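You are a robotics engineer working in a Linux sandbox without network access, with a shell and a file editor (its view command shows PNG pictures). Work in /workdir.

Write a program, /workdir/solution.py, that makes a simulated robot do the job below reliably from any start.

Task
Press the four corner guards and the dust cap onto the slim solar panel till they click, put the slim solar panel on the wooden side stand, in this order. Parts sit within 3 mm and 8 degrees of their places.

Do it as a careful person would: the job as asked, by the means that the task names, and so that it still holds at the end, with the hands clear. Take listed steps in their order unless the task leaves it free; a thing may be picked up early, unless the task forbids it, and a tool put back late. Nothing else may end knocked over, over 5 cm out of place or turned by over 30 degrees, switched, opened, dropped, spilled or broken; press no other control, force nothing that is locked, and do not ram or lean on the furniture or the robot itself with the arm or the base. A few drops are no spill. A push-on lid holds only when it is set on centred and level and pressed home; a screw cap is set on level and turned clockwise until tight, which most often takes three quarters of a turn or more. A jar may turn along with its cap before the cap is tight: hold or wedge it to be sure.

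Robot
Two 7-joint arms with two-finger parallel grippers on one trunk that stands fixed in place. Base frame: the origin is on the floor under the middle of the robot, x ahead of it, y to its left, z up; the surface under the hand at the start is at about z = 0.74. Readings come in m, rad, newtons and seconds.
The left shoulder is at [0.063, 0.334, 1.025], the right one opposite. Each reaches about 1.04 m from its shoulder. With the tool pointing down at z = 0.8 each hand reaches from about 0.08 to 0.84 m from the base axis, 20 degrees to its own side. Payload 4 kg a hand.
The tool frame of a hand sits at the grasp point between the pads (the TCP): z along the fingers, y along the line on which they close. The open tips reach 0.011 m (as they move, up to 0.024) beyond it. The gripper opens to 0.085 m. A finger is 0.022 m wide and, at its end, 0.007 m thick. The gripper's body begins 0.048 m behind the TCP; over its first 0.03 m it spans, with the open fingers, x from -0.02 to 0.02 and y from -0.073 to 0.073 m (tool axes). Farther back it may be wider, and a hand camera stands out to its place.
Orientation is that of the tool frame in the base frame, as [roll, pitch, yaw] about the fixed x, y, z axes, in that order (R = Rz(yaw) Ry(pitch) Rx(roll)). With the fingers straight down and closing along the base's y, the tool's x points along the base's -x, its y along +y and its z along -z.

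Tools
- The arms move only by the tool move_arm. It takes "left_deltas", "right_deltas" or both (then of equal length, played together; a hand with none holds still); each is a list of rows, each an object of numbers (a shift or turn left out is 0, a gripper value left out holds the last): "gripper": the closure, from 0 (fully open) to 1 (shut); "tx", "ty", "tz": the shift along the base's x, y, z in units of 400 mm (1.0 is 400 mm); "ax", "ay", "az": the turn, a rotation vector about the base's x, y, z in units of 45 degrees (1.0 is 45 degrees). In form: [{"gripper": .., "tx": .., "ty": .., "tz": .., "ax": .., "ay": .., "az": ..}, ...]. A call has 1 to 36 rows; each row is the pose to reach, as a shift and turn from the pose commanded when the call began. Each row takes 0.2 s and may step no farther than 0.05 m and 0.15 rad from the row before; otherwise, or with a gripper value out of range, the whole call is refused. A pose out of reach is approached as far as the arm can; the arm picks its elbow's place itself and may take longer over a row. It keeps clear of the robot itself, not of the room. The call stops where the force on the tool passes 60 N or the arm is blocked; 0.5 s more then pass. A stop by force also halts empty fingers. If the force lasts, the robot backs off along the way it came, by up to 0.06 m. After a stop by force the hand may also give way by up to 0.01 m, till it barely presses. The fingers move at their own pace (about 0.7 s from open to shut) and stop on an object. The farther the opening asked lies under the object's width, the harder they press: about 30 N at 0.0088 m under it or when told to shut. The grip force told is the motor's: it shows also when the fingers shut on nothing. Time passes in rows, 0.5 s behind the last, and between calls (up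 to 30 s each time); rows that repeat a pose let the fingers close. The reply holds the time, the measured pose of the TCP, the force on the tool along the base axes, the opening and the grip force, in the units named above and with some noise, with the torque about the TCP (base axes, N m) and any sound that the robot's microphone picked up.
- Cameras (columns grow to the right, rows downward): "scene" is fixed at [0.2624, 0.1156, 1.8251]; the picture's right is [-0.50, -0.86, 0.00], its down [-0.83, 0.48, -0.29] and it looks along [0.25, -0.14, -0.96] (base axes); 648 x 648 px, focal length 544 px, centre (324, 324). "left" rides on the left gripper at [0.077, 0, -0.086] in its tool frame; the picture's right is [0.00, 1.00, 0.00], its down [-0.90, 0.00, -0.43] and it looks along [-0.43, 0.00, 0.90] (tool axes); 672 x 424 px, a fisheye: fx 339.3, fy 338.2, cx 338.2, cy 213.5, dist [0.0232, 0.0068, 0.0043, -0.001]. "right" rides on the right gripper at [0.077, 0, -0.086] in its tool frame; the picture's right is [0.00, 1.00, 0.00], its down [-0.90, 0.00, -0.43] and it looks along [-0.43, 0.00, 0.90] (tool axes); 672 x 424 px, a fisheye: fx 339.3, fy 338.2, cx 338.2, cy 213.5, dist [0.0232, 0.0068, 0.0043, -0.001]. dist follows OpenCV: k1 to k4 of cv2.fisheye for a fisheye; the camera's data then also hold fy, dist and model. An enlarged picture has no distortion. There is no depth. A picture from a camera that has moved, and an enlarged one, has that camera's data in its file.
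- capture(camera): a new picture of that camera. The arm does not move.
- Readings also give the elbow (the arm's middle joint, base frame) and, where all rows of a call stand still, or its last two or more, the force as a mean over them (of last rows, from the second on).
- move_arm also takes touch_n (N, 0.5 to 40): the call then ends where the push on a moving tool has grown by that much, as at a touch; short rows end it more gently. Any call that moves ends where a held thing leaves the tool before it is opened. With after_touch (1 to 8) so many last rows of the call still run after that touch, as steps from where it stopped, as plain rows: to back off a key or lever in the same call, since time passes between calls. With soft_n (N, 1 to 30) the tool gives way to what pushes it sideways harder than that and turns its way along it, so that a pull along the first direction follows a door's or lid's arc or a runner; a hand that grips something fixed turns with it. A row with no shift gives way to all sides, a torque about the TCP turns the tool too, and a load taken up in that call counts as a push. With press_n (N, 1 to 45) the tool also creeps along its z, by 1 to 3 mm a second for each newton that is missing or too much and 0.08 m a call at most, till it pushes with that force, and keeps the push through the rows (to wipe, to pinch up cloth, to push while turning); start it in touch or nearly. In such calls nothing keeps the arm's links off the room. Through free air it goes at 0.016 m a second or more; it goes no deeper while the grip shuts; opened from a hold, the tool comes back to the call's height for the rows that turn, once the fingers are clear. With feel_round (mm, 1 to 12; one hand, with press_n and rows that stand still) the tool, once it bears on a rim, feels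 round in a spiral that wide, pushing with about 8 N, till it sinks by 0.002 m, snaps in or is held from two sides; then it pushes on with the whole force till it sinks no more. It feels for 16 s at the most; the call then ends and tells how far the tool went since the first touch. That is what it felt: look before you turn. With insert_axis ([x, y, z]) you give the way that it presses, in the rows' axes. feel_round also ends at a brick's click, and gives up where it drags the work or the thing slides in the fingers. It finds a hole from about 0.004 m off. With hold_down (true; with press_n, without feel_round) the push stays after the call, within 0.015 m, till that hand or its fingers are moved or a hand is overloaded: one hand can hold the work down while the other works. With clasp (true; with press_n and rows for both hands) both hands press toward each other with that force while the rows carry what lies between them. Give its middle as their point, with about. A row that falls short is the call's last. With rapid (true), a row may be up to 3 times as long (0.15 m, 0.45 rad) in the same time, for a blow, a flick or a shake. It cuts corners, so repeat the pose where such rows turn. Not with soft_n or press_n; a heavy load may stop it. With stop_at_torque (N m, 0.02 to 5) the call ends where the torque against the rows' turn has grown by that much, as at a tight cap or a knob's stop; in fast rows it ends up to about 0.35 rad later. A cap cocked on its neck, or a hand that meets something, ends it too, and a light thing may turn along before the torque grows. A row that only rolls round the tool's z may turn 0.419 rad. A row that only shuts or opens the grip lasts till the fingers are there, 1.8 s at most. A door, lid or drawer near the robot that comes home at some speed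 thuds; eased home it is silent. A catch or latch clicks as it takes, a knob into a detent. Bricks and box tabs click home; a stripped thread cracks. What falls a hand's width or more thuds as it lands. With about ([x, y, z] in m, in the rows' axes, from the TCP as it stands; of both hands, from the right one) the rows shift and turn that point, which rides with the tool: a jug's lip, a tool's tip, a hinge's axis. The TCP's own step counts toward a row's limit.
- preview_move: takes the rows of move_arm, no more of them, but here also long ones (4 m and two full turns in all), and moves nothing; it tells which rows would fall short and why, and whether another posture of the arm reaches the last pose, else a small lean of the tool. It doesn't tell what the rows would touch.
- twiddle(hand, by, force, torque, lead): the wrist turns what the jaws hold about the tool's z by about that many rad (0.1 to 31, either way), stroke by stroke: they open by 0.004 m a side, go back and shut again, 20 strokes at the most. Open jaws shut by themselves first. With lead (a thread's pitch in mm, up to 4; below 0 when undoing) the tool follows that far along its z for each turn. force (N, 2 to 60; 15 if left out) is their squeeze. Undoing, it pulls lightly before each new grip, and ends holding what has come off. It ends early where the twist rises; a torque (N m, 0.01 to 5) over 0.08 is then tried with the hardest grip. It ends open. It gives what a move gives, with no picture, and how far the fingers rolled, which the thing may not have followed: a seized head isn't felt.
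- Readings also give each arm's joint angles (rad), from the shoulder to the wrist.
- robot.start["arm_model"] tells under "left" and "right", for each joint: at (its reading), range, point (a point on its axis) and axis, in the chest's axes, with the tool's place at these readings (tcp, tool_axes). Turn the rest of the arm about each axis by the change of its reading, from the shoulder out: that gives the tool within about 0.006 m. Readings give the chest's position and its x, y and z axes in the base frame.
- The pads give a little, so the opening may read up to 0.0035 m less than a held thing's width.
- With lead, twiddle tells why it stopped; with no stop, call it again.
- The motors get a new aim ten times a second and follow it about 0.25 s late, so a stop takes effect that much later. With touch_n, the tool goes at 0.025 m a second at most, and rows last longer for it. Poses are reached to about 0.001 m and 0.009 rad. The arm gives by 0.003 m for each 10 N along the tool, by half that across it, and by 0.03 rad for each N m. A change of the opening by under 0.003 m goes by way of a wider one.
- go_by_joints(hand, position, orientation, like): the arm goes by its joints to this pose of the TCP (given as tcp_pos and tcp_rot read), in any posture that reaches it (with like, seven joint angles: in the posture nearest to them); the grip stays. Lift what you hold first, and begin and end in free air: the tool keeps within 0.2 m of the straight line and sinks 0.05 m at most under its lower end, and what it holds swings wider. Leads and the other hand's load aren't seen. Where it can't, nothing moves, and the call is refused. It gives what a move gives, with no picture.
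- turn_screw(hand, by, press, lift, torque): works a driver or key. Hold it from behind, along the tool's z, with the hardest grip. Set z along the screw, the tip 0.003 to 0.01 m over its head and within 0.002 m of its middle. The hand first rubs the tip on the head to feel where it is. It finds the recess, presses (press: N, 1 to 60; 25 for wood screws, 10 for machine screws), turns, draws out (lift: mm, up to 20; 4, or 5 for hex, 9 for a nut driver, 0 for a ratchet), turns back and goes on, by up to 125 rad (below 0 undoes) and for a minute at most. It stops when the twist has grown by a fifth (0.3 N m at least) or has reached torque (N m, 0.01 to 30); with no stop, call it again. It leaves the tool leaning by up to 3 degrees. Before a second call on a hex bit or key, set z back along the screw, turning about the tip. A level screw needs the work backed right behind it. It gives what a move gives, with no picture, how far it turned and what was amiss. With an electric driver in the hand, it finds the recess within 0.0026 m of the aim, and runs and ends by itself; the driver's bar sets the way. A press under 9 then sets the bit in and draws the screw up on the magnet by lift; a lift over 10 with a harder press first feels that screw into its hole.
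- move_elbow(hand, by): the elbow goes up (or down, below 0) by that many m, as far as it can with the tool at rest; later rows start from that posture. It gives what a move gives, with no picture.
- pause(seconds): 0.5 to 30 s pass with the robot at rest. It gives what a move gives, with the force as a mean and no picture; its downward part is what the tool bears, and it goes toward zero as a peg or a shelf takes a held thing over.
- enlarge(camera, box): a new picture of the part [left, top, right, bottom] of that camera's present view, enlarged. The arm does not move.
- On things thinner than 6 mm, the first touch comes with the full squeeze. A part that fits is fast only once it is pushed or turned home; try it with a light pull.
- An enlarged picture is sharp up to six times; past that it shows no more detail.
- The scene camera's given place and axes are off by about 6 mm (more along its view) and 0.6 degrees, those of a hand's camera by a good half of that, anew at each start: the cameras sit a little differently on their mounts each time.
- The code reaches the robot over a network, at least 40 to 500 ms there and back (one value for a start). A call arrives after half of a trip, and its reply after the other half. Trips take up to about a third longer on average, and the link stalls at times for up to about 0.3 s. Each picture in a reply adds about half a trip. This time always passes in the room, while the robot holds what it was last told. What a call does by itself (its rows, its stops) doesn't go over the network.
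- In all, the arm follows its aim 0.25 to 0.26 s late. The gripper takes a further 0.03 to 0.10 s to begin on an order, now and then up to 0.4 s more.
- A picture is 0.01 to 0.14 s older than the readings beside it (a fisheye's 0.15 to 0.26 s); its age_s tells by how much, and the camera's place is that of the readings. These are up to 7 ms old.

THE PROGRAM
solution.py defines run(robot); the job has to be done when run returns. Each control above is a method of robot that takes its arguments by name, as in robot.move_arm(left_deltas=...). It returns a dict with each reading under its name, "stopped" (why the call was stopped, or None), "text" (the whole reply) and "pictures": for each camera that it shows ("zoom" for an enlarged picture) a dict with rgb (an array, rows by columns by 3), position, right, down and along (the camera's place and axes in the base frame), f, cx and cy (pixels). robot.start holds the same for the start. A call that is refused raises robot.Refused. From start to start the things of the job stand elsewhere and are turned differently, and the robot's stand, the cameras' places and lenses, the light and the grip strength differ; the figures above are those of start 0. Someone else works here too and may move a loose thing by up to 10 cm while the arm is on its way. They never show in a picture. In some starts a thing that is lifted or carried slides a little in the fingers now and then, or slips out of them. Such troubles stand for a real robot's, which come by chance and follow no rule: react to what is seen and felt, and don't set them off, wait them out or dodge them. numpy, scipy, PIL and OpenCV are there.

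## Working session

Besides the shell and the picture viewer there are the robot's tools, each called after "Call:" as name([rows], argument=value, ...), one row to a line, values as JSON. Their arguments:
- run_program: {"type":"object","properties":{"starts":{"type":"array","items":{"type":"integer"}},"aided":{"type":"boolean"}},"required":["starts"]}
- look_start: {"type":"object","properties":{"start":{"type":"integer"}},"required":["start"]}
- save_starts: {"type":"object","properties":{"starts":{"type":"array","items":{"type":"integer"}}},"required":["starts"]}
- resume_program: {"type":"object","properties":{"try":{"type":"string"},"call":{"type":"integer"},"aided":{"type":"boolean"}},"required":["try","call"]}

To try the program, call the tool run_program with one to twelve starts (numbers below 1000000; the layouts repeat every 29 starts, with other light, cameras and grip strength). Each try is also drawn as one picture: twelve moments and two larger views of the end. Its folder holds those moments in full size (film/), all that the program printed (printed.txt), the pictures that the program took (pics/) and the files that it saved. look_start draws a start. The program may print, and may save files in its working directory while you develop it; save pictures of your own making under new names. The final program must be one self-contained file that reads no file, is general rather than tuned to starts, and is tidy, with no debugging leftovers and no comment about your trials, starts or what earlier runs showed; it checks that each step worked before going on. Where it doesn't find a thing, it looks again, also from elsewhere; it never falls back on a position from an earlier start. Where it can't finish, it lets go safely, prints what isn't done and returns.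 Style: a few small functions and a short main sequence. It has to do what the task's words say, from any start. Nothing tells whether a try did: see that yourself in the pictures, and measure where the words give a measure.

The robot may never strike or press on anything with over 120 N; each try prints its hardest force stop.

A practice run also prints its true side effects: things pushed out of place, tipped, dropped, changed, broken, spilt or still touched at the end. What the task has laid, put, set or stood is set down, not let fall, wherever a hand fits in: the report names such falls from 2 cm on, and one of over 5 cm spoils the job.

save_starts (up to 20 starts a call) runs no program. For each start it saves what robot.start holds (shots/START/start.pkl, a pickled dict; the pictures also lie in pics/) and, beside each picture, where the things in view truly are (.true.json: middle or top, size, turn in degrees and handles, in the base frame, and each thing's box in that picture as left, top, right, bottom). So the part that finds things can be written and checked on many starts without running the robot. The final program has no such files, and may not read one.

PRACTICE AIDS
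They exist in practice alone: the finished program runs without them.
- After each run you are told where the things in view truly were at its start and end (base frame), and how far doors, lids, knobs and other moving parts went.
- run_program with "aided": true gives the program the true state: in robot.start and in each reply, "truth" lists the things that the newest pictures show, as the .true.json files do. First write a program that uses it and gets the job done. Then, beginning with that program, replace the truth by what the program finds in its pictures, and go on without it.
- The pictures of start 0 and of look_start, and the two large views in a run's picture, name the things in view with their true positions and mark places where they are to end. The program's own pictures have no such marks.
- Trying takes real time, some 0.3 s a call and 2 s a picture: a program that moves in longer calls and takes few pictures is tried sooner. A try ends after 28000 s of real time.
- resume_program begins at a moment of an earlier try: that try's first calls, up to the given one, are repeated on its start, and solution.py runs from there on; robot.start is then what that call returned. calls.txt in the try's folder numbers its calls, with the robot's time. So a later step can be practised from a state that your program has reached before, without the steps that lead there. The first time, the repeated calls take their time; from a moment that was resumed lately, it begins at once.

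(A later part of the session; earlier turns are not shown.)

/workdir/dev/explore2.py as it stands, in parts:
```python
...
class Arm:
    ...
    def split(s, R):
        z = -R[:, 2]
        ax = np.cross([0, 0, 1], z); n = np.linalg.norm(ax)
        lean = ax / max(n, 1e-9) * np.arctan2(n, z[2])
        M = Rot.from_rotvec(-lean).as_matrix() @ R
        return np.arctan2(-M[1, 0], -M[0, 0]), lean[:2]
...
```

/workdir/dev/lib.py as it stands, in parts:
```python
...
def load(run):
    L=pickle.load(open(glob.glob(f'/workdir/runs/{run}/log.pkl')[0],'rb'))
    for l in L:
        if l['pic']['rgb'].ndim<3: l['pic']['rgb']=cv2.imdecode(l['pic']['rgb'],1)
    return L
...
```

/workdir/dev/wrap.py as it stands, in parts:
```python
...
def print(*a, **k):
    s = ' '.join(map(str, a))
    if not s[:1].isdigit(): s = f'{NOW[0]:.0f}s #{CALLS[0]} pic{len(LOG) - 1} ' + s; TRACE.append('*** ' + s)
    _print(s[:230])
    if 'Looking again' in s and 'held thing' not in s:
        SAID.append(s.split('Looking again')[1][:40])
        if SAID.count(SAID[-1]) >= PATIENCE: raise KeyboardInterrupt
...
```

```bash
cd /workdir && python3 - <<'E'
import re,glob,json,numpy as np,pickle
from collections import Counter
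lo2=[];lo6=[]
for f in sorted(glob.glob('runs/0[12]*/trace.txt')):
    prev={'l':None,'r':None}; st={'l':(1,1),'r':(1,1)}
    for l in open(f):
        m=re.search(r'mv (.) \d+ (\[.*?\]) (\[.*?\]).* q (\[.*?\])',l)
        if not m: continue
        q=json.loads(m[4]); s=(q[1]>=0,q[5]>=0)
        if tuple(map(int,s))!=st[m[1]]:
            print(f[5:16],l.split()[0],m[1],'from',prev[m[1]],'\n        to',m[2],m[3],q)
            st[m[1]]=tuple(map(int,s))
        prev[m[1]]=(m[2],m[3],q)
s=pickle.load(open('shots/8/start.pkl','rb'))
print(s['arm_model']['left']['range'],s['arm_model']['left']['at'])
for i in range(29):
    s=pickle.load(open(f'shots/{i}/start.pkl','rb')); print(np.round(s['left_joint angles'],1),np.round(s['right_joint angles'],1),s['left_tcp_pos'],s['right_tcp_pos']) if i%5==0 else 0
E
grep ' mv l' runs/029_start79/trace.txt | head -12 | cut -c1-170
```

```text
014_start47 144s r from ('[630.3 -53.2 942.9]', '[-179.9    0.1    2.3]', [0.4, 0.9, -0.1, 0.8, 0.1, 1.4, -0.4]) 
        to [ 255.2 -280.5  932.6] [179.8  -0.2  85.4] [-0.1, -0.1, -0.3, 2.4, -0.0, 0.9, 1.3]
019_start35 91s l from ('[433.8  13.4 833.1]', '[-179.9    0.2  -29.9]', [0.6, 0.7, -0.2, 1.6, 0.2, 0.8, -0.3]) 
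        to [494.7 -20.6 839.8] [147.5 -31.9  -2.8] [0.2, 0.7, -0.5, 2.2, 0.1, -0.4, -0.3]
019_start35 100s l from ('[494.3 -20.3 792.6]', '[147.6 -31.9  -2.8]', [0.2, 0.8, -0.4, 2.2, 0.1, -0.5, -0.3]) 
        to [ 495.1  -18.6 1038.1] [-179.9    0.2  -39.2] [0.6, 0.6, -0.2, 1.0, 0.1, 1.5, -0.1]
019_start35 125s r from ('[494.8 -20.2 840.3]', '[166.8 -27.9  49.3]', [0.9, 0.6, 0.3, 2.1, -0.3, 0.0, 0.4]) 
        to [494.5 -19.1 796.8] [166.9 -27.9  49.3] [0.9, 0.7, 0.2, 2.1, -0.3, -0.1, 0.4]
019_start35 129s r from ('[494.5 -19.1 796.8]', '[166.9 -27.9  49.3]', [0.9, 0.7, 0.2, 2.1, -0.3, -0.1, 0.4]) 
        to [ 495.1  -19.4 1038.9] [179.8  -0.1  35.8] [0.8, 0.6, 0.3, 1.1, -0.1, 1.5, 0.1]
019_start35 158s l from ('[494.3 -20.6 840.1]', '[-160.8  -27.8  -61.6]', [1.0, 0.6, 0.4, 2.0, 0.6, -0.0, -0.5]) 
        to [495.4 -20.2 795.2] [-160.8  -27.8  -61.9] [1.1, 0.7, 0.5, 2.0, 0.6, -0.2, -0.4]
019_start35 163s l from ('[495.4 -20.2 795.2]', '[-160.8  -27.8  -61.9]', [1.1, 0.7, 0.5, 2.0, 0.6, -0.2, -0.4]) 
        to [ 494.6  -20.1 1039.8] [179.9   0.2 -39.4] [0.6, 0.6, -0.1, 1.0, 0.1, 1.5, -0.0]
019_start35 263s l from ('[521.9 153.8 833. ]', '[-180.     0.1  -19.9]', [0.4, 0.7, 0.1, 1.6, -0.1, 0.8, 0.1]) 
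        to [471.3 -49.7 845.5] [-148.9  -23.9  -91.7] [1.0, 0.6, 0.3, 2.1, 0.2, -0.2, 0.4]
019_start35 272s l from ('[470.7 -49.8 802.7]', '[-148.9  -24.   -91.6]', [1.0, 0.7, 0.3, 2.1, 0.2, -0.4, 0.4]) 
        to [ 470.5  -50.8 1039. ] [179.9   0.  -43.5] [0.8, 0.6, 0.1, 1.0, -0.1, 1.5, 0.1]
019_start35 365s r from ('[555.7 -10.3 831.3]', '[-179.6    0.    90.2]', [0.3, 0.9, -0.5, 1.2, 0.5, 1.1, 0.7]) 
        to [458.3   9.  837.3] [167.3 -35.9  50.5] [1.2, 0.6, 0.6, 2.2, 0.4, -0.3, -0.5]
019_start35 374s r from ('[458.2   8.6 794.8]', '[167.3 -35.9  50.5]', [1.2, 0.8, 0.6, 2.2, 0.4, -0.4, -0.5]) 
        to [ 457.9   10.2 1040.4] [-179.8   -0.1   41.3] [0.6, 0.5, -0.1, 1.2, 0.1, 1.4, -0.0]
019_start35 439s l from ('[455.5  11.2 833.1]', '[179.9   0.1 -60.3]', [0.4, 0.8, -0.4, 1.6, 0.4, 0.9, 0.1]) 
        to [459.7  10.9 839.8] [-173.8  -29.7  -52.2] [0.7, 0.5, 0.0, 2.1, 0.6, -0.1, -0.3]
019_start35 448s l from ('[459.   10.7 795.6]', '[-173.9  -29.7  -52.2]', [0.8, 0.6, 0.2, 2.2, 0.5, -0.2, -0.3]) 
        to [ 458.4   12.1 1040.3] [-179.9    0.1  -39.4] [0.6, 0.5, -0.2, 1.2, 0.1, 1.4, -0.1]
019_start35 514s l from ('[458.5  11.  832.7]', '[-179.9    0.1  -60. ]', [0.5, 0.7, -0.3, 1.6, 0.2, 0.9, 0.2]) 
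        to [458.7  11.5 840.2] [161.9 -32.2 -18.7] [0.3, 0.6, -0.4, 2.2, 0.0, -0.2, -0.1]
019_start35 523s l from ('[458.5  10.8 795.5]', '[161.9 -32.2 -18.8]', [0.3, 0.7, -0.3, 2.2, 0.0, -0.4, -0.1]) 
        to [ 459.3   10.8 1039.4] [-179.9   -0.1  -39.2] [0.5, 0.5, -0.3, 1.2, 0.1, 1.4, -0.1]
019_start35 595s l from ('[458.9   8.9 840. ]', '[-157.   -17.6  -77.1]', [0.9, 0.5, 0.2, 2.1, 1.0, 0.1, -0.5]) 
        to [458.5   9.1 797.5] [-157.1  -17.5  -77.1] [1.2, 0.7, 0.5, 2.1, 1.1, -0.2, -0.6]
019_start35 599s l from ('[458.5   9.1 797.5]', '[-157.1  -17.5  -77.1]', [1.2, 0.7, 0.5, 2.1, 1.1, -0.2, -0.6]) 
        to [ 457.8    8.8 1040.2] [179.7   0.1 -39.6] [0.4, 0.5, -0.5, 1.2, 0.2, 1.4, -0.2]
019_start35 695s r from ('[457.2  56.7 838.9]', '[-179.2  -32.7   34.1]', [1.0, 0.6, 0.2, 2.0, -0.3, -0.0, 0.0]) 
        to [456.1  56.  795. ] [-179.2  -32.7   34.1] [0.9, 0.7, 0.1, 2.1, -0.3, -0.2, 0.0]
019_start35 699s r from ('[456.1  56.  795. ]', '[-179.2  -32.7   34.1]', [0.9, 0.7, 0.1, 2.1, -0.3, -0.2, 0.0]) 
        to [ 456.3   56.4 1037.9] [-179.8   -0.3   45. ] [0.9, 0.6, 0.2, 1.1, -0.1, 1.5, 0.1]
019_start35 722s l from ('[510.2  88.3 835. ]', '[179.8   0.2 -30.4]', [0.1, 0.8, -0.6, 1.6, 0.5, 1.0, -0.4]) 
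        to [458.5  58.5 841.8] [148.3 -28.2  -4.6] [-0.0, 0.6, -0.5, 2.3, 0.5, -0.4, -0.5]
019_start35 731s l from ('[459.1  60.5 795.2]', '[148.3 -28.2  -4.7]', [0.0, 0.8, -0.4, 2.3, 0.4, -0.5, -0.5]) 
        to [ 458.1   59.9 1041.1] [180.   -0.1 -34.9] [0.2, 0.5, -0.6, 1.3, 0.3, 1.4, -0.2]
019_start35 752s l from ('[509.   24.3 834. ]', '[179.9   0.1 -60.2]', [0.3, 0.9, -0.6, 1.4, 0.5, 1.0, 0.0]) 
        to [459.2  60.1 840.9] [154.  -36.6  -0.1] [0.6, 0.6, 0.2, 2.4, 0.3, -0.7, -0.7]
019_start35 762s l from ('[459.2  60.  795.7]', '[154.  -36.6  -0.2]', [0.7, 0.8, 0.2, 2.5, 0.3, -0.8, -0.7]) 
        to [ 459.6   60.4 1041.8] [179.7   0.  -34.8] [0.2, 0.5, -0.6, 1.3, 0.3, 1.4, -0.2]
019_start35 831s l from ('[459.6  59.1 835.6]', '[-179.9    0.1  -30.2]', [0.2, 0.7, -0.6, 1.7, 0.5, 0.9, -0.5]) 
        to [459.9  59.2 842.5] [167.5 -28.4 -19.8] [0.4, 0.5, -0.1, 2.2, 0.8, -0.1, -0.9]
019_start35 840s l from ('[461.6  59.3 800.1]', '[167.5 -28.2 -19.9]', [0.5, 0.6, 0.1, 2.2, 0.7, -0.3, -0.8]) 
        to [ 459.7   59.5 1043.6] [179.8  -0.1 -34.7] [0.3, 0.5, -0.4, 1.3, 0.2, 1.4, -0.1]
019_start38 149s r from ('[447.3   1.7 833.3]', '[179.7   0.1  60.2]', [0.6, 0.7, -0.2, 1.6, 0.2, 0.9, 0.2]) 
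        to [450.1   0.7 839.5] [-158.3  -33.8   -7.6] [1.1, 0.6, 0.4, 2.3, -0.1, -0.3, -0.8]
019_start38 158s r from ('[449.7  -0.5 794.9]', '[-157.9  -33.6   -7.9]', [1.1, 0.7, 0.3, 2.3, -0.1, -0.5, -0.8]) 
        to [ 450.1   -0.4 1040.3] [-180.    -0.1   40.6] [0.7, 0.5, 0.0, 1.2, -0.0, 1.4, 0.0]
019_start38 212s r from ('[445.9  -0.6 833.3]', '[-180.    -0.1   59.7]', [0.6, 0.7, -0.2, 1.6, 0.2, 0.9, 0.2]) 
        to [449.6   0.5 840.6] [148.2 -17.8  86.1] [1.4, 0.6, 0.7, 2.2, 0.6, -0.2, -0.1]
019_start38 221s r from ('[450.1   0.3 796. ]', '[148.2 -17.8  86. ]', [1.4, 0.8, 0.7, 2.2, 0.5, -0.3, -0.1]) 
        to [ 449.8    0.9 1040.6] [-179.7   -0.1   40.4] [0.7, 0.5, -0.0, 1.2, -0.0, 1.4, 0.0]
019_start38 244s l from ('[457.2  71.5 854.5]', '[180.   -0.2 -82.6]', [0.3, 0.7, -0.5, 1.7, 0.4, 0.9, 0.5]) 
        to [451.3  -0.8 839.8] [-159.6  -40.4  -38.3] [1.7, 0.8, 0.9, 2.2, -0.0, -0.2, -0.6]
019_start38 252s l from ('[451.1  -0.9 794. ]', '[-159.6  -40.4  -38.3]', [1.6, 0.9, 0.8, 2.2, -0.0, -0.3, -0.6]) 
        to [ 450.7   -0.7 1040.3] [-179.8   -0.3  -40.4] [0.9, 0.5, 0.3, 1.2, -0.1, 1.4, 0.1]
019_start38 275s l from ('[476.6  -9.6 853.9]', '[146.3 -11.6   7.7]', [0.2, 0.6, -0.5, 2.0, -1.3, 0.1, 0.7]) 
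        to [475.   -9.7 812.5] [146.3 -11.6   7.7] [-0.1, 0.9, -0.8, 2.1, -1.1, -0.2, 0.7]
019_start38 280s l from ('[475.   -9.7 812.5]', '[146.3 -11.6   7.7]', [-0.1, 0.9, -0.8, 2.1, -1.1, -0.2, 0.7]) 
        to [ 475.1   -9.5 1040.2] [180.   -0.1 -39.2] [0.9, 0.6, 0.4, 1.1, -0.2, 1.5, 0.1]
019_start38 348s r from ('[474.3 -10.1 855.6]', '[-160.3  -23.5   -9.4]', [0.8, 0.5, 0.1, 2.1, 0.0, 0.0, -0.8]) 
        to [474.2 -11.1 813.4] [-160.3  -23.5   -9.4] [0.8, 0.6, 0.1, 2.1, 0.0, -0.1, -0.8]
019_start38 352s r from ('[474.2 -11.1 813.4]', '[-160.3  -23.5   -9.4]', [0.8, 0.6, 0.1, 2.1, 0.0, -0.1, -0.8]) 
        to [ 473.8  -10.3 1040.6] [-180.    -0.2   37.9] [0.6, 0.5, -0.2, 1.2, 0.1, 1.4, -0.1]
019_start38 402s r from ('[470.2 -10.5 833.1]', '[179.9  -0.2  61.4]', [0.4, 0.8, -0.4, 1.5, 0.4, 0.9, 0.1]) 
        to [474.   -9.5 841.3] [146.9 -29.9  95.9] [0.8, 0.6, 0.2, 2.3, 0.4, -0.6, 0.4]
019_start38 411s r from ('[474.5 -10.4 800.3]', '[147.  -29.9  95.8]', [0.8, 0.7, 0.2, 2.3, 0.4, -0.7, 0.5]) 
        to [ 473.6  -10.3 1040.8] [179.8  -0.3  37.7] [0.4, 0.6, -0.4, 1.2, 0.2, 1.5, -0.2]
019_start47 159s r from ('[521.7  -6.  832.1]', '[179.9   0.   29.9]', [0.5, 0.8, -0.3, 1.3, 0.2, 1.0, -0.3]) 
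        to [455.  -74.5 839.3] [-169.   -26.8   16.2] [0.4, 0.5, -0.1, 2.2, 0.3, -0.1, -0.5]
019_start47 169s r from ('[455.1 -75.  796.7]', '[-169.1  -26.7   16.2]', [0.5, 0.6, -0.0, 2.3, 0.3, -0.2, -0.5]) 
        to [ 454.9  -76.2 1038.3] [180.   -0.2  33.2] [0.3, 0.4, -0.3, 1.4, 0.1, 1.4, -0.1]
019_start47 295s l from ('[433.1  43.  855.2]', '[179.9   0.2  11.2]', [0.6, 0.6, -0.0, 1.7, 0.0, 0.8, -0.9]) 
        to [471.3  53.8 840. ] [145.7 -28.4  10.9] [0.2, 0.6, -0.4, 2.4, 0.1, -0.5, -0.5]
019_start47 306s l from ('[472.4  54.6 795.2]', '[145.2 -28.3  11.2]', [0.2, 0.8, -0.3, 2.4, 0.1, -0.7, -0.5]) 
        to [ 470.    54.4 1041.8] [-180.     0.1  -34.4] [0.3, 0.5, -0.4, 1.3, 0.2, 1.4, -0.2]
019_start47 366s l from ('[432.2  45.4 855. ]', '[-179.9    0.3   11.2]', [0.4, 0.6, -0.3, 1.7, 0.2, 0.9, -1.0]) 
        to [471.4  53.4 839.7] [158.7 -29.7   7.2] [0.9, 0.5, 0.3, 2.3, 0.4, -0.3, -1.1]
019_start47 376s l from ('[471.3  52.8 797.1]', '[158.7 -29.6   7.2]', [0.9, 0.7, 0.4, 2.3, 0.3, -0.5, -1.0]) 
        to [ 470.    53.8 1040. ] [179.9   0.  -34.4] [0.2, 0.5, -0.6, 1.3, 0.3, 1.4, -0.2]
019_start47 463s l from ('[532.  114.8 833.2]', '[-179.7    0.3  -61.7]', [0.1, 0.8, -0.5, 1.5, 0.4, 0.9, 0.3]) 
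        to [460.4  76.7 853.3] [-157.1  -34.2  -57.4] [1.3, 0.6, 0.8, 2.4, 0.4, -0.4, -0.3]
019_start47 474s l from ('[460.8  78.6 811.8]', '[-157.2  -34.1  -57.4]', [1.3, 0.8, 0.8, 2.4, 0.4, -0.6, -0.4]) 
        to [ 460.8   78.4 1039.7] [-180.     0.3  -32.7] [0.4, 0.4, -0.2, 1.4, 0.1, 1.4, -0.1]
019_start47 553s r from ('[481.2  -5.  834.5]', '[180.   -0.2  59.7]', [0.6, 0.7, -0.2, 1.5, 0.1, 0.9, 0.3]) 
        to [460.2 -68.9 840.8] [172.5 -44.9  54.9] [0.2, 0.6, -0.3, 2.4, 0.2, -0.7, 0.4]
019_start47 564s r from ('[461.1 -70.1 795.8]', '[172.5 -44.9  54.9]', [0.2, 0.8, -0.3, 2.4, 0.2, -0.8, 0.4]) 
        to [ 461.7  -68.9 1042.4] [-180.    -0.2   33.1] [0.4, 0.4, -0.4, 1.3, 0.2, 1.4, -0.1]
019_start47 636s r from ('[460.7 -68.9 834.8]', '[-179.8    0.2   30. ]', [0.3, 0.7, -0.4, 1.7, 0.3, 0.8, -0.3]) 
        to [460.3 -68.9 841.3] [-172.   -36.2   10.3] [1.1, 0.6, 0.6, 2.4, 0.4, -0.4, -0.9]
019_start47 646s r from ('[459.6 -70.1 797.6]', '[-172.   -36.1   10.4]', [1.1, 0.7, 0.6, 2.4, 0.3, -0.5, -0.9]) 
        to [ 459.7  -68.4 1040.9] [-179.9    0.    33.3] [0.4, 0.4, -0.2, 1.3, 0.1, 1.4, -0.1]
019_start47 665s r from ('[430.6 -80.4 835. ]', '[-179.8    0.2   29.7]', [0.4, 0.6, -0.2, 1.8, 0.2, 0.8, -0.2]) 
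        to [459.6 -69.2 842. ] [164.5 -27.   75.3] [0.4, 0.5, -0.2, 2.2, 0.5, -0.1, 0.2]
019_start47 675s r from ('[460.7 -68.4 798.9]', '[163.9 -26.9  75.5]', [0.5, 0.6, -0.0, 2.3, 0.5, -0.3, 0.3]) 
        to [ 459.   -68.8 1041.7] [-179.9   -0.4   33.4] [0.3, 0.4, -0.5, 1.3, 0.2, 1.4, -0.2]
019_start47 709s l from ('[461.  -71.4 840.6]', '[154.7 -20.9  -1.6]', [0.6, 0.6, -0.2, 2.0, 0.0, 0.0, -0.6]) 
        to [459.8 -70.9 798.2] [154.8 -20.9  -1.2] [0.6, 0.7, -0.2, 2.0, 0.0, -0.1, -0.6]
019_start47 714s l from ('[459.8 -70.9 798.2]', '[154.8 -20.9  -1.2]', [0.6, 0.7, -0.2, 2.0, 0.0, -0.1, -0.6]) 
        to [ 459.8  -72.3 1040.4] [-179.9    0.4  -45.5] [0.6, 0.7, -0.3, 0.9, 0.2, 1.6, -0.1]
020_start35 91s l from ('[433.9  13.9 832.6]', '[180.    0.1 -29.9]', [0.6, 0.7, -0.2, 1.6, 0.1, 0.8, -0.3]) 
        to [495.7 -19.9 840.1] [151.4 -18.6  21.3] [0.7, 0.6, -0.0, 2.0, -0.1, -0.1, -0.9]
020_start35 101s l from ('[495.5 -20.4 795.7]', '[151.4 -18.6  21.3]', [0.7, 0.7, -0.0, 2.1, -0.1, -0.2, -0.9]) 
        to [ 495.   -19.5 1039.5] [-180.    -0.2  -39.4] [0.6, 0.6, -0.2, 1.0, 0.1, 1.5, -0.0]
020_start35 156s r from ('[453.6 -11.2 850.1]', '[-179.9    0.2   -9.6]', [1.1, 0.7, 0.7, 1.6, -0.5, 1.0, -0.4]) 
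        to [493.6 -18.1 838.1] [160.9 -33.4  55.3] [0.9, 0.6, 0.2, 2.2, -0.3, -0.3, 0.5]
020_start35 166s r from ('[494.3 -18.4 792.3]', '[161.  -33.4  55.3]', [0.8, 0.7, 0.1, 2.2, -0.3, -0.4, 0.5]) 
        to [ 493.6  -20.2 1037.7] [179.9  -0.1  35.9] [0.8, 0.6, 0.3, 1.1, -0.1, 1.5, 0.1]
020_start35 231s r from ('[454.6 -12.1 853.6]', '[-180.     0.2   -9.7]', [0.8, 0.7, 0.2, 1.6, -0.2, 0.9, -0.7]) 
        to [493.3 -19.6 839.1] [-179.7  -35.9   46.2] [0.3, 0.6, -0.3, 2.1, 0.1, -0.2, 0.2]
020_start35 240s r from ('[491.6 -19.7 795.6]', '[-179.7  -35.9   46.2]', [0.3, 0.7, -0.3, 2.2, 0.1, -0.3, 0.3]) 
        to [ 492.9  -19.  1039.8] [-179.8    0.3   35.9] [0.6, 0.6, -0.1, 1.1, 0.0, 1.5, -0.0]
020_start35 258s r from ('[443.8   4.  853.1]', '[179.9   0.4  -7.7]', [0.8, 0.7, 0.1, 1.6, -0.1, 0.9, -0.8]) 
        to [492.  -19.2 839.3] [163.3 -35.6  78.3] [0.3, 0.6, -0.3, 2.2, 0.4, -0.3, 0.4]
020_start35 267s r from ('[492.8 -20.6 793.9]', '[163.4 -35.6  78.3]', [0.3, 0.7, -0.2, 2.2, 0.4, -0.4, 0.5]) 
        to [ 493.8  -20.8 1039.1] [-179.7    0.2   35.9] [0.4, 0.6, -0.4, 1.1, 0.2, 1.5, -0.1]
020_start35 367s l from ('[497.6  28.3 832.8]', '[179.8  -0.1 -31.8]', [1.0, 0.8, 0.7, 1.5, -0.6, 1.0, 0.4]) 
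        to [499.3  25.2 851.6] [-168.4  -40.2  -28.5] [1.1, 0.6, 0.4, 2.2, -0.8, -0.3, 0.4]
020_start35 377s l from ('[499.4  25.7 809.7]', '[-168.4  -40.2  -28.6]', [1.0, 0.7, 0.3, 2.2, -0.7, -0.4, 0.3]) 
        to [ 498.3   26.1 1040.6] [180.   -0.1 -35. ] [0.9, 0.6, 0.5, 1.1, -0.3, 1.5, 0.2]
020_start35 476s l from ('[461.4  18.3 853.7]', '[179.8  -0.3  10.8]', [1.0, 0.7, 0.5, 1.6, -0.4, 1.0, -0.5]) 
        to [499.5  26.7 852.6] [-159.8  -34.6  -67.2] [0.6, 0.6, -0.1, 2.2, -0.1, -0.3, 0.6]
020_start35 485s l from ('[499.7  26.7 812. ]', '[-159.8  -34.6  -67.2]', [0.5, 0.7, -0.1, 2.2, -0.1, -0.4, 0.6]) 
        to [ 500.    26.  1039.8] [179.6  -0.2 -35.2] [0.7, 0.6, 0.3, 1.1, -0.1, 1.5, 0.1]
020_start35 551s l from ('[499.7  25.4 833.8]', '[179.7   0.2 -30.2]', [0.6, 0.7, 0.1, 1.5, -0.1, 0.9, -0.0]) 
        to [499.7  25.6 852.5] [-155.2  -38.3  -82.8] [0.2, 0.6, -0.3, 2.2, 0.2, -0.4, 0.7]
020_start35 561s l from ('[499.   25.4 810.1]', '[-155.2  -38.3  -82.9]', [0.3, 0.7, -0.3, 2.3, 0.2, -0.6, 0.7]) 
        to [ 497.8   27.2 1040.7] [179.6  -0.1 -35.2] [0.6, 0.6, -0.1, 1.1, 0.0, 1.5, -0.0]
020_start36 84s l from ('[469.2 193.5 855.8]', '[179.8   0.   30.9]', [0.6, 0.5, 0.4, 1.8, -0.3, 0.8, -0.6]) 
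        to [454.3  -6.6 839.4] [-175.9  -43.6  -52.7] [0.3, 0.7, -0.4, 2.3, -0.1, -0.5, 0.5]
020_start36 93s l from ('[455.   -4.8 795.1]', '[-175.9  -43.6  -52.7]', [0.3, 0.8, -0.4, 2.3, -0.1, -0.7, 0.5]) 
        to [ 452.5   -6.4 1038.7] [-179.9   -0.2  -40.4] [0.8, 0.5, 0.2, 1.2, -0.1, 1.4, 0.1]
020_start36 147s r from ('[452.9  -1.  835.3]', '[180.    0.1  30.1]', [0.5, 0.7, -0.3, 1.6, 0.2, 0.9, -0.4]) 
        to [454.3  -2.  841.4] [161.2 -34.3  80.1] [0.6, 0.6, 0.1, 2.3, 0.5, -0.4, 0.1]
020_start36 156s r from ('[455.1  -2.2 798.3]', '[161.2 -34.3  80. ]', [0.7, 0.7, 0.1, 2.3, 0.5, -0.5, 0.2]) 
        to [ 455.2   -3.4 1042.4] [179.7   0.   39.8] [0.4, 0.6, -0.6, 1.2, 0.3, 1.5, -0.2]
020_start36 216s r from ('[453.9  -1.9 834.5]', '[-180.    -0.2   29.9]', [0.4, 0.8, -0.5, 1.6, 0.5, 0.9, -0.5]) 
        to [453.2  -1.2 841.4] [-166.9  -32.    23.4] [0.7, 0.5, 0.1, 2.2, 0.7, -0.2, -0.9]
020_start36 225s r from ('[451.9  -2.6 797.4]', '[-166.9  -32.    23.4]', [0.8, 0.7, 0.2, 2.2, 0.6, -0.4, -0.8]) 
        to [ 455.4   -1.5 1042.7] [179.9  -0.1  39.9] [0.5, 0.5, -0.4, 1.2, 0.2, 1.4, -0.1]
020_start36 283s r from ('[450.4  -3.6 834.5]', '[-180.     0.2   29.7]', [0.5, 0.7, -0.3, 1.6, 0.3, 0.9, -0.4]) 
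        to [452.4  -3.6 841.2] [-147.4  -27.6  -19.3] [1.0, 0.6, 0.3, 2.3, 0.1, -0.5, -1.1]
020_start36 292s r from ('[452.5  -3.1 800. ]', '[-147.4  -27.6  -19.3]', [1.0, 0.7, 0.3, 2.3, 0.1, -0.6, -1.2]) 
        to [ 452.3   -1.9 1042.2] [-179.7    0.2   39.8] [0.5, 0.5, -0.4, 1.2, 0.2, 1.5, -0.2]
020_start36 318s l from ('[454.7 -19.9 853.4]', '[-175.5  -30.7  -54. ]', [0.6, 0.5, -0.1, 2.1, -0.3, -0.0, 0.5]) 
        to [454.6 -20.  812.4] [-175.6  -30.7  -54. ] [0.6, 0.6, -0.2, 2.1, -0.3, -0.1, 0.5]
020_start36 321s l from ('[454.6 -20.  812.4]', '[-175.6  -30.7  -54. ]', [0.6, 0.6, -0.2, 2.1, -0.3, -0.1, 0.5]) 
        to [ 453.5  -20.5 1041.3] [-179.9   -0.3  -42. ] [0.8, 0.5, 0.2, 1.2, -0.1, 1.5, 0.1]
020_start36 398s l from ('[447.2  10.3 833.1]', '[-180.     0.   -29.5]', [0.8, 0.7, 0.2, 1.6, -0.2, 0.9, -0.0]) 
        to [448.4   9.7 849.7] [167.5 -37.  -10.4] [0.9, 0.5, 0.2, 2.3, -0.2, -0.3, -0.3]
020_start36 406s l from ('[449.4   9.5 807.8]', '[167.5 -37.  -10.3]', [0.9, 0.7, 0.1, 2.3, -0.2, -0.5, -0.3]) 
        to [ 447.5   12.2 1041.7] [179.8   0.  -39.9] [0.9, 0.5, 0.3, 1.3, -0.1, 1.4, 0.1]
021_start50 120s l from ('[434.4 157.9 834.1]', '[179.9  -0.1   0.2]', [0.5, 0.5, 0.0, 1.9, -0.0, 0.7, -0.4]) 
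        to [477.2 -20.5 841.2] [-167.5  -31.2  -71. ] [0.5, 0.6, -0.2, 2.1, 0.3, -0.1, 0.3]
021_start50 128s l from ('[478.1 -20.5 796.2]', '[-167.6  -31.1  -70.9]', [0.6, 0.7, -0.1, 2.1, 0.3, -0.2, 0.3]) 
        to [ 477.4  -19.6 1040.6] [-179.9    0.1  -39.8] [0.6, 0.6, -0.2, 1.1, 0.1, 1.5, -0.1]
021_start50 191s r from ('[479.  -22.2 840.8]', '[165.1 -28.7  39.4]', [1.2, 0.6, 0.5, 2.1, 0.4, 0.1, -0.6]) 
        to [479.4 -22.4 799.6] [165.1 -28.7  39.5] [1.2, 0.7, 0.6, 2.1, 0.4, -0.1, -0.7]
021_start50 195s r from ('[479.4 -22.4 799.6]', '[165.1 -28.7  39.5]', [1.2, 0.7, 0.6, 2.1, 0.4, -0.1, -0.7]) 
        to [ 479.1  -22.6 1041.2] [-179.6    0.2   37.1] [0.6, 0.5, -0.0, 1.2, 0.0, 1.4, 0.0]
021_start50 216s l from ('[489.9 245.6 854.5]', '[-179.8    0.   -61.3]', [-0.3, 0.6, -0.7, 1.8, 0.5, 0.9, 0.4]) 
        to [507.6 206.2 854.8] [142.4 -15.1  42.3] [-0.3, 0.6, -0.5, 2.4, 0.1, -0.4, -0.8]
021_start50 226s l from ('[506.4 205.3 812.6]', '[142.4 -15.1  42.3]', [-0.2, 0.7, -0.4, 2.4, 0.1, -0.6, -0.8]) 
        to [538.2 358.3 854.3] [180.    0.1 -46.4] [-0.5, 0.8, -0.8, 1.7, 0.6, 1.0, 0.3]
021_start50 238s l from ('[566.1 325.3 834. ]', '[179.9   0.   -5.7]', [-0.3, 0.8, -0.6, 1.6, 0.5, 0.9, -0.3]) 
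        to [564.6 325.  855.1] [-152.   -24.3  -61.5] [0.1, 0.5, 0.3, 2.2, 0.9, -0.4, 0.1]
021_start50 251s l from ('[565.1 325.5 813.1]', '[-151.7  -24.5  -61.6]', [0.2, 0.6, 0.4, 2.3, 0.7, -0.5, 0.2]) 
        to [ 447.4  179.4 1149.4] [-180.     0.2 -179.7] [-0.4, 0.6, -1.6, 1.2, 0.7, 1.8, 2.2]
028_start12 797s r from ('[422.2  60.4 832.5]', '[-179.9  -57.7   90.1]', [-0.3, 1.3, -1.1, 2.0, -0.1, -0.0, 1.5]) 
        to [420.3  63.4 762.3] [-179.9  -57.6   90.2] [-0.3, 1.4, -1.0, 2.0, 0.0, -0.1, 1.6]
028_start12 804s r from ('[420.3  63.4 762.3]', '[-179.9  -57.6   90.2]', [-0.3, 1.4, -1.0, 2.0, 0.0, -0.1, 1.6]) 
        to [ 423.5 -453.  1079.5] [-179.8   -0.4   69. ] [-1.0, 0.3, -0.8, 1.5, 0.2, 1.4, 1.3]
028_start12 838s r from ('[422.   52.  854.8]', '[179.6 -57.8  90.8]', [-0.4, 1.2, -1.1, 2.1, 0.9, 0.0, 0.5]) 
        to [419.8  54.8 784. ] [179.9 -57.3  90.1] [-0.3, 1.3, -0.9, 2.0, 0.9, -0.1, 0.6]
028_start12 845s r from ('[419.8  54.8 784. ]', '[179.9 -57.3  90.1]', [-0.3, 1.3, -0.9, 2.0, 0.9, -0.1, 0.6]) 
        to [ 423.1 -451.2 1080.8] [-179.7   -0.3   13.5] [-1.2, 0.5, -1.3, 1.5, 0.4, 1.5, 0.1]
028_start20 699s l from ('[598.7  77.4 832.6]', '[-180.   -48.4  -60.4]', [-0.4, 1.0, -0.9, 1.9, 0.7, -0.0, 0.4]) 
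        to [441.3  -1.7 833.4] [-179.6  -48.4   29.1] [1.2, 0.8, 0.1, 1.7, -2.1, -1.0, 0.7]
029_start79 6s l from None 
        to [ 499.4  219.7 1149. ] [-180.     0.  -179.9] [2.7, -0.7, 1.6, 1.1, 0.8, 1.9, 2.3]
029_start82 283s l from ('[601.2 205.6 836.7]', '[-179.8  -48.2  -60.2]', [-0.8, 1.1, -1.0, 1.9, -0.1, 0.2, 1.4]) 
        to [439.2  -7.3 835.9] [179.8 -48.   30.1] [1.0, 0.9, -0.3, 1.7, -2.0, -1.2, 0.6]
[[-3.05433, 3.05433], [-2.19911, 2.19911], [-3.05433, 3.05433], [0.03491, 2.53073], [-3.05433, 3.05433], [-2.04204, 2.04204], [-3.05433, 3.05433]] [-0.78383, 0.68661, -1.63049, 1.49557, 0.68923, 1.66557, 2.35462]
[ 0.7  0.5  1.1  1.4 -0.5  1.5 -2.7] [-0.2  0.5 -0.8  1.4  0.4  1.4  2.5] [0.5312, 0.312, 1.0317] [0.5106, -0.1858, 1.0292]
[-0.6  0.5 -1.5  1.6  0.5  1.5  2.3] [-0.5  0.4 -1.3  1.4  0.4  1.6  2.4] [0.4089, 0.2104, 1.0809] [0.4162, -0.1958, 1.1105]
[-0.7  0.6 -1.3  1.6  0.6  1.4  2.4] [-0.3  0.5 -1.   1.4  0.4  1.5  2.5] [0.4713, 0.2706, 1.0226] [0.5007, -0.2115, 1.0591]
[ 0.5  0.5  0.9  1.3 -0.4  1.5 -2.8] [ 0.   0.4 -0.7  1.4  0.2  1.4  2.4] [0.5272, 0.3526, 1.0674] [0.4437, -0.1205, 1.0602]
[-0.1  0.3 -0.7  1.5  0.2  1.4  2.6] [-0.2  0.3 -0.9  1.4  0.2  1.5  2.5] [0.4274, 0.1687, 1.0835] [0.4303, -0.162, 1.0864]
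[ 0.5  0.5  0.9  1.4 -0.4  1.5 -2.7] [ 0.4  0.4 -0.3  1.4  0.1  1.4  2.5] [0.5219, 0.3766, 1.0622] [0.4529, -0.0791, 1.0447]
1s #1    mv l 2 [ 443.6  314.6 1082.2] [-180.     0.1 -179.9] F [0.2, -0.2, -0.8] w 0.0851 0.1 q   
6s #4    mv l 6 [ 499.4  219.7 1149. ] [-180.     0.  -179.9] F [-0.7, 0.2, -0.1] w 0.0851 0.0 q [2.7, -0.7, 1.6, 1.1, 0.8, 1.9, 2.3]  
14s #7    mv l 36 [ 520.1  300.4 1120.3] [179.9  -0.1  90.1] F [0.5, -0.3, -0.5] w 0.0057 0.1 q [2.7, -0.4, 2.4, 1.2, 0.3, 1.6, -1.8]  
31s #11    mv l 7 [ 419.8  450.3 1079.6] [179.9   0.1 123.2] F [-0.2, -0.6, -0.1] w 0.0057 0.1 q [2.3, -0.2, 2.6, 1.6, 0.1, 1.4, -1.9]  
87s #38    mv l 12 [610.5 163.3 900.2] [-180.    -0.1   90.8] F [-0.7, 0.3, -0.2] w 0.0856 0.0 q [3.0, -0.9, 2.3, 1.2, 0.6, 1.3, -2.3]  
91s #40    mv l 14 [578.9  97.1 910.4] [180.    0.1   0.7] F [-0.5, -0.3, 0.5] w 0.0856 0.2 q [3.0, -1.0, 2.0, 1.3, 0.9, 1.4, -1.0]  
94s #42    mv l 14 [593.7  72.1 906.6] [179.7   0.2 -37.2] F [-0.5, 0.4, -0.2] w 0.0856 0.0 q [3.1, -1.2, 1.6, 1.2, 1.3, 1.7, -0.4]  ['left hand out of reach, approached 
95s #43    mv l 2 [593.8  72.1 907. ] [179.8   0.2 -37.1] F [0.2, 1.4, -0.7] w 0.0856 0.1 q   
101s #45    mv l 20 [ 450.7  180.  1149.7] [-179.6    0.  -180. ] F [0.3, -0.8, -0.4] w 0.0856 0.1 q [2.7, -0.7, 1.5, 1.3, 0.7, 1.9, 2.1]  
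114s #49    mv l 36 [ 470.6  260.2 1120. ] [-180.    -0.1   90.2] F [1.1, -0.1, -0.4] w 0.0058 0.0 q [2.7, -0.3, 2.3, 1.4, 0.2, 1.6, -1.9]  
131s #53    mv l 8 [ 419.2  449.8 1080.6] [-179.8   -0.2  128.6] F [-0.2, -0.1, -0.2] w 0.0058 0.1 q [2.3, -0.2, 2.6, 1.6, 0.1, 1.4, -2.0]  
144s #59    mv l 13 [637.  162.6 899.8] [-179.8   -0.4   90.9] F [-0.2, 0.7, -0.2] w 0.0853 0.0 q [3.1, -0.9, 2.4, 1.1, 0.6, 1.3, -2.2]  
```

```bash
cd /workdir; ls; wc -l dev/p*.py; cat dev/build.sh; cat dev/p1_geometry.py
```

```text
dev
pics
runs
shots
solution.py
start0
v
  234 dev/p1_geometry.py
  298 dev/p2_vision.py
  141 dev/p3_motion.py
  409 dev/p4_job.py
   13 dev/press.py
 1095 total
#!/bin/bash
cd /workdir
{ cat dev/p1_geometry.py; echo; echo; cat dev/p2_vision.py dev/p3_motion.py dev/p4_job.py; } | cat -s | python3 -c "
import sys,re
s=sys.stdin.read()
s=re.sub(r'\n+(?=(def |class |# -----))', '\n\n\n', s)
s=re.sub(r'(# -----[^\n]*)\n+', r'\1\n\n', s)
sys.stdout.write(s)" > dev/final.py
if [ "$1" = final ]; then cp dev/final.py solution.py; else cat dev/final.py dev/wrap.py > solution.py; fi
python3 -c "import ast;ast.parse(open('solution.py').read())" && wc -l solution.py
"""Press four corner guards and a dust cap onto a slim solar panel, then lay it on the wooden stand.

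The hand cameras find everything. Each is calibrated on the panel before its hand does fine work.
The panel is assembled on the two rubber pads of the fixture, which bear its corners.
Poses are 4 x 4 matrices in metres; the outlines of things are written in millimetres.
"""
from collections import namedtuple
from contextlib import suppress
from itertools import islice, product

import cv2
import numpy as np
from numpy.linalg import inv, norm
from scipy.optimize import least_squares
from scipy.spatial import ConvexHull
from scipy.spatial.transform import Rotation

MM = 0.001
TABLE = 0.74
SHELF = TABLE + 0.024       # top of the rubber pads, and of the wooden stand
THICKNESS = 0.016           # of the panel; its pose lies in the middle of its upper face
OVER_PARTS = TABLE + 0.04   # the panel passes over all else at this height
OVER_PANEL = TABLE + 0.07   # and so do fingertips and small parts at this one
REACH = 0.718               # from shoulder to wrist
WRIST = 0.31                # from wrist to TCP
LEANS = (-0.6, 1.0)         # how far a hand can lean at the table, with its camera down and up
TOPPLES = 0.62              # a small part that is let go at a greater tilt falls over
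ATTEMPTS = 15


class Retry(Exception):
    """A step did not go as planned."""


# ---------------------------------------------------------------- geometry

def frame(place=(0, 0, 0), turn=(0, 0, 0)):
    pose = np.eye(4)
    pose[:3, :3], pose[:3, 3] = Rotation.from_rotvec(turn).as_matrix(), place
    return pose


def flat(place, yaw):
    return frame(place, (0, 0, yaw))


def apply(pose, points):
    return np.asarray(points) @ pose[:3, :3].T + pose[:3, 3]


def raised(pose, by):
    return frame((0, 0, by)) @ pose


def turn_of(pose):
    return Rotation.from_matrix(pose[:3, :3]).as_rotvec()


def heading(pose):
    return np.arctan2(pose[1, 0], pose[0, 0])


def tilt(pose):
    return np.arccos(np.clip(pose[2, 2], -1, 1))


def gap(a, b):
    """Distance and angle between two poses."""
    return norm((a - b)[:3, 3]), norm(turn_of(a @ inv(b)))


def wrap(angle):
    return (angle + np.pi) % (2 * np.pi) - np.pi


def hand_pose(place, yaw, lean=(0, 0)):
    """Fingers down, turned by yaw, then leaned by a level rotation vector."""
    return frame(place, (*lean, 0)) @ flat((0, 0, 0), yaw) @ frame(turn=(0, np.pi, 0))


def yaw_and_lean(pose):
    up = -pose[:3, 2]
    lean = np.array([-up[1], up[0]]) / np.sinc(np.arccos(min(up[2], 1)) / np.pi)
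    x = (frame(turn=(*-lean, 0)) @ pose)[:3, 0]
    return np.arctan2(-x[1], -x[0]), lean


def adjust(misfit, freedom, tolerance):
    """Robust fit of small motions. freedom: the expected mm and degrees along each motion's axes."""
    freedom = np.ravel(freedom)
    free = np.flatnonzero(freedom)

    def motions(x):
        steps = np.bincount(free, x, len(freedom)).reshape(-1, 6)
        return [frame(s[:3] * MM, np.radians(s[3:])) for s in steps]

    def errors(x):
        e = misfit(*motions(x))
        robust = np.sign(e) * tolerance * np.sqrt(np.log1p((e / tolerance) ** 2))
        return np.r_[robust, 0.06 * np.sqrt(len(e)) * x / freedom[free]]

    best = motions(least_squares(errors, np.zeros(len(free)), max_nfev=25, ftol=1e-4).x)
    return best, np.abs(misfit(*best))


def best_of(fits, good_enough=0):
    """Of (pose, error) the first that is good enough, or else the best."""
    best = None, np.inf
    for fit in fits:
        best = fit if fit[1] < best[1] else best
        if best[1] < good_enough:
            break
    return best


# ---------------------------------------------------------------- shapes

def prism(outline, bottom, top):
    return np.array([(x, y, z) for x, y in outline for z in (bottom, top)]) * MM


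def box(x0, x1, y0, y1, bottom, top):
    return prism([(x0, y0), (x1, y0), (x1, y1), (x0, y1)], bottom, top)


def circle(radius, count=24):
    angles = np.linspace(0, 2 * np.pi, count, endpoint=False)
    return radius * np.c_[np.cos(angles), np.sin(angles)]


def mirrored(x0, x1, y0, y1):
    return [(s * x0, s * x1, t * y0, t * y1) for s, t in product((-1, 1), repeat=2)]


def placed(pose, shape):
    return [apply(pose, piece) for piece in shape]


def bottom(pose, shape):
    return apply(pose, np.vstack(shape))[:, 2].min()


def separation(a, b):
    """At least this much room lies between two convex hulls."""
    return max((p.points @ q.equations[:, :3].T + q.equations[:, 3]).min(0).max() for p, q in ((a, b), (b, a)))


def tip_reach(width):
    """How far the fingertips stand beyond the TCP at this opening."""
    return np.sqrt(0.05715 ** 2 - (width / 2 - 0.0052) ** 2) - 0.033


def gripper_shape(width):
    """Convex pieces in the tool frame."""
    tip, half = tip_reach(width) / MM, width / 2 / MM
    pieces = [box(-24, 24, -36, 36, -62, -48)]
    for s in (-1, 1):
        pieces += [box(-11, 11, s * half, s * (half + 7), tip - 38, tip),
                   box(-11, 11, s * half, s * (half + 14), tip - 45, tip - 8),
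                   np.vstack([box(-19, 19, s * (half - 2), s * (half + 30), tip - 45, tip - 36),
                              box(-20, 20, s * 8, s * 73, -62, -58)])]
    return pieces


WRIST_SHAPE = [box(20, 100, -22, 22, -112, -64), box(0, 90, -48, 48, -190, -140), prism(circle(50, 8), -330, -80)]

# The origin of a small part lies under it, on the axis of its pin or bore. A guard's walls face +x and +y.
# shape: convex pieces, of which the fingers hold the last;
# hold: height of the fingertips on it, and by how much it grows as the hand leans to the level and beyond;
# lead: offset from which its walls slide up to the panel's corner.
Part = namedtuple('Part', 'name colour shape width hold turns lead seats')
GUARD = Part('corner guard', 'orange',
             [prism([(13.5, 13.5), (-15.9, 13.5), (-15.9, -4), (-4, -15.9), (13.5, -15.9)], 12, 14.1),
              box(10.7, 13.5, -15.9, 13.5, 0, 12), box(-15.9, 13.5, 10.7, 13.5, 0, 12), prism(circle(3, 8), 2, 12),
              np.vstack([box(-7.7, 7.7, -7, 7, 14, 27.9), box(-7, 7, -7.7, 7.7, 14, 27.9),
                         box(-7, 7, -7, 7, 14, 28.6)])],
             0.016, (0.0158, 0.0115, 0.021), 4, (0.0015, 0.0015, 0),
             [flat((0.13 * u, 0.019 * v, -0.0117), np.arctan2(v, u) - np.pi / 4)
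              for u, v in product((-1, 1), repeat=2)])
UPTURNED_GUARD = GUARD._replace(shape=[np.vstack(GUARD.shape)], width=0.0294, hold=(0.017, 0, 0))
CAP = Part('dust cap', 'red',
           [np.vstack([prism(circle(9.3), 0, 9), prism(circle(9.2), 0, 14.6), prism(circle(8), 0, 15.8)])],
           0.0186, (0.004, 0.008, -0.004), 12, (0, 0, 0), [frame((0.088, 0, 0.0033))])
PANEL = Part('solar panel', 'blue', [box(-143, 143, -29, 29, -16, 0)], 0.058, (-0.0135, 0.011, 0), 2, None, [])

LOOSE_ROOM = np.vstack([prism(circle(24, 8), 0, 15), prism(circle(15, 8), 0, 30)])

# A pattern is a thing seen from above: (weight, colours, rectangles). The panel's connector is at its +x end.
PANEL_PATTERN = [(0.25, 'blue', [(-115, 68, -20, 20)]),
                 (0.2, 'dark orange', mirrored(121, 139, 10, 28)),
                 (0.12, 'dark red', [(78, 98, -13, 13)]),
                 (0.08, 'pale orange', mirrored(121, 137, 0, 7)),
                 (0.15, 'pale', [(102, 116, -26, 26), (-114, 114, 24, 28), (-114, 114, -28, -24)]),
                 (0.1, 'green wood', [(-140, 140, 50, 95)]),
                 (0.1, 'green wood', [(-140, 140, -95, -50)])]
Furniture = namedtuple('Furniture', 'name least_score shape pattern')
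FIXTURE = Furniture('fixture', 0.6, [box(s * 108, s * 152, -45, 45, -24, 0) for s in (-1, 1)],
                    [(0.35, 'dark', mirrored(112, 148, 34, 43)),
                     (0.2, 'dark orange', mirrored(122, 148, 10, 34)),
                     (0.25, 'pale blue', mirrored(0, 105, 0, 40)),
                     (0.2, 'green pale', mirrored(153, 165, 0, 44) + mirrored(108, 152, 47, 60))])
STAND = Furniture('stand', 0.72, [box(-160, 160, -80, 80, -24, 0)],
                  [(0.1, 'wood', mirrored(0, 153, 40, 73)),
                   (0.45, 'wood orange pale', mirrored(0, 153, 55, 73) + mirrored(125, 153, 40, 73)),
                   (0.45, 'green dark', mirrored(0, 157, 77, 97) + mirrored(157, 177, 0, 77))])
LEAFLET = Furniture('leaflet', 0.7, [np.vstack([box(-5, 195, -215, 215, 0, 5), box(135, 195, -215, 215, 260, 270)])],
                    [(0.45, 'pale', [(4, 18, -205, 205)]),
                     (0.35, 'green unseen', [(-16, -4, -205, 205)]),
                     (0.2, 'green unseen', [(-5, 15, 222, 240), (-5, 15, -240, -222)])])


def panel_edges():
    """Points on the panel's dark-to-bright edges, the way across them, and the dark side's height."""
    rows = []

    def line(start, end, across, step, count=8):
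        rows.extend((*p, -1, *across, 0, step) for p in np.linspace(start, end, count))

    for s in (-1, 1):
        line((-113, 22.2 * s), (66, 22.2 * s), (0, s), 0, 30)
        line((79, 13.8 * s), (97, 13.8 * s), (0, s), 3)
        line((-23.55 + 93.95 * s, -19), (-23.55 + 93.95 * s, 19), (s, 0), 0, 12)
        line((88.2 + 10.65 * s, -11), (88.2 + 10.65 * s, 11), (s, 0), 3)
        for e in (-1, 1):
            line((120 * e, 11 * s), (120 * e, 23 * s), (-e, 0), 1)
            line((122 * e, 9 * s), (134 * e, 9 * s), (0, -s), 1)
            rows.extend((130 * e + 3.65 * x, 19 * s + 3.65 * y, 0, x, y, 0, 0) for x, y in circle(1, 12))
    rows = np.array(rows)
    return rows[:, :3] * MM, rows[:, 3:6], rows[:, 6] * MM


PANEL_EDGES = panel_edges()
```

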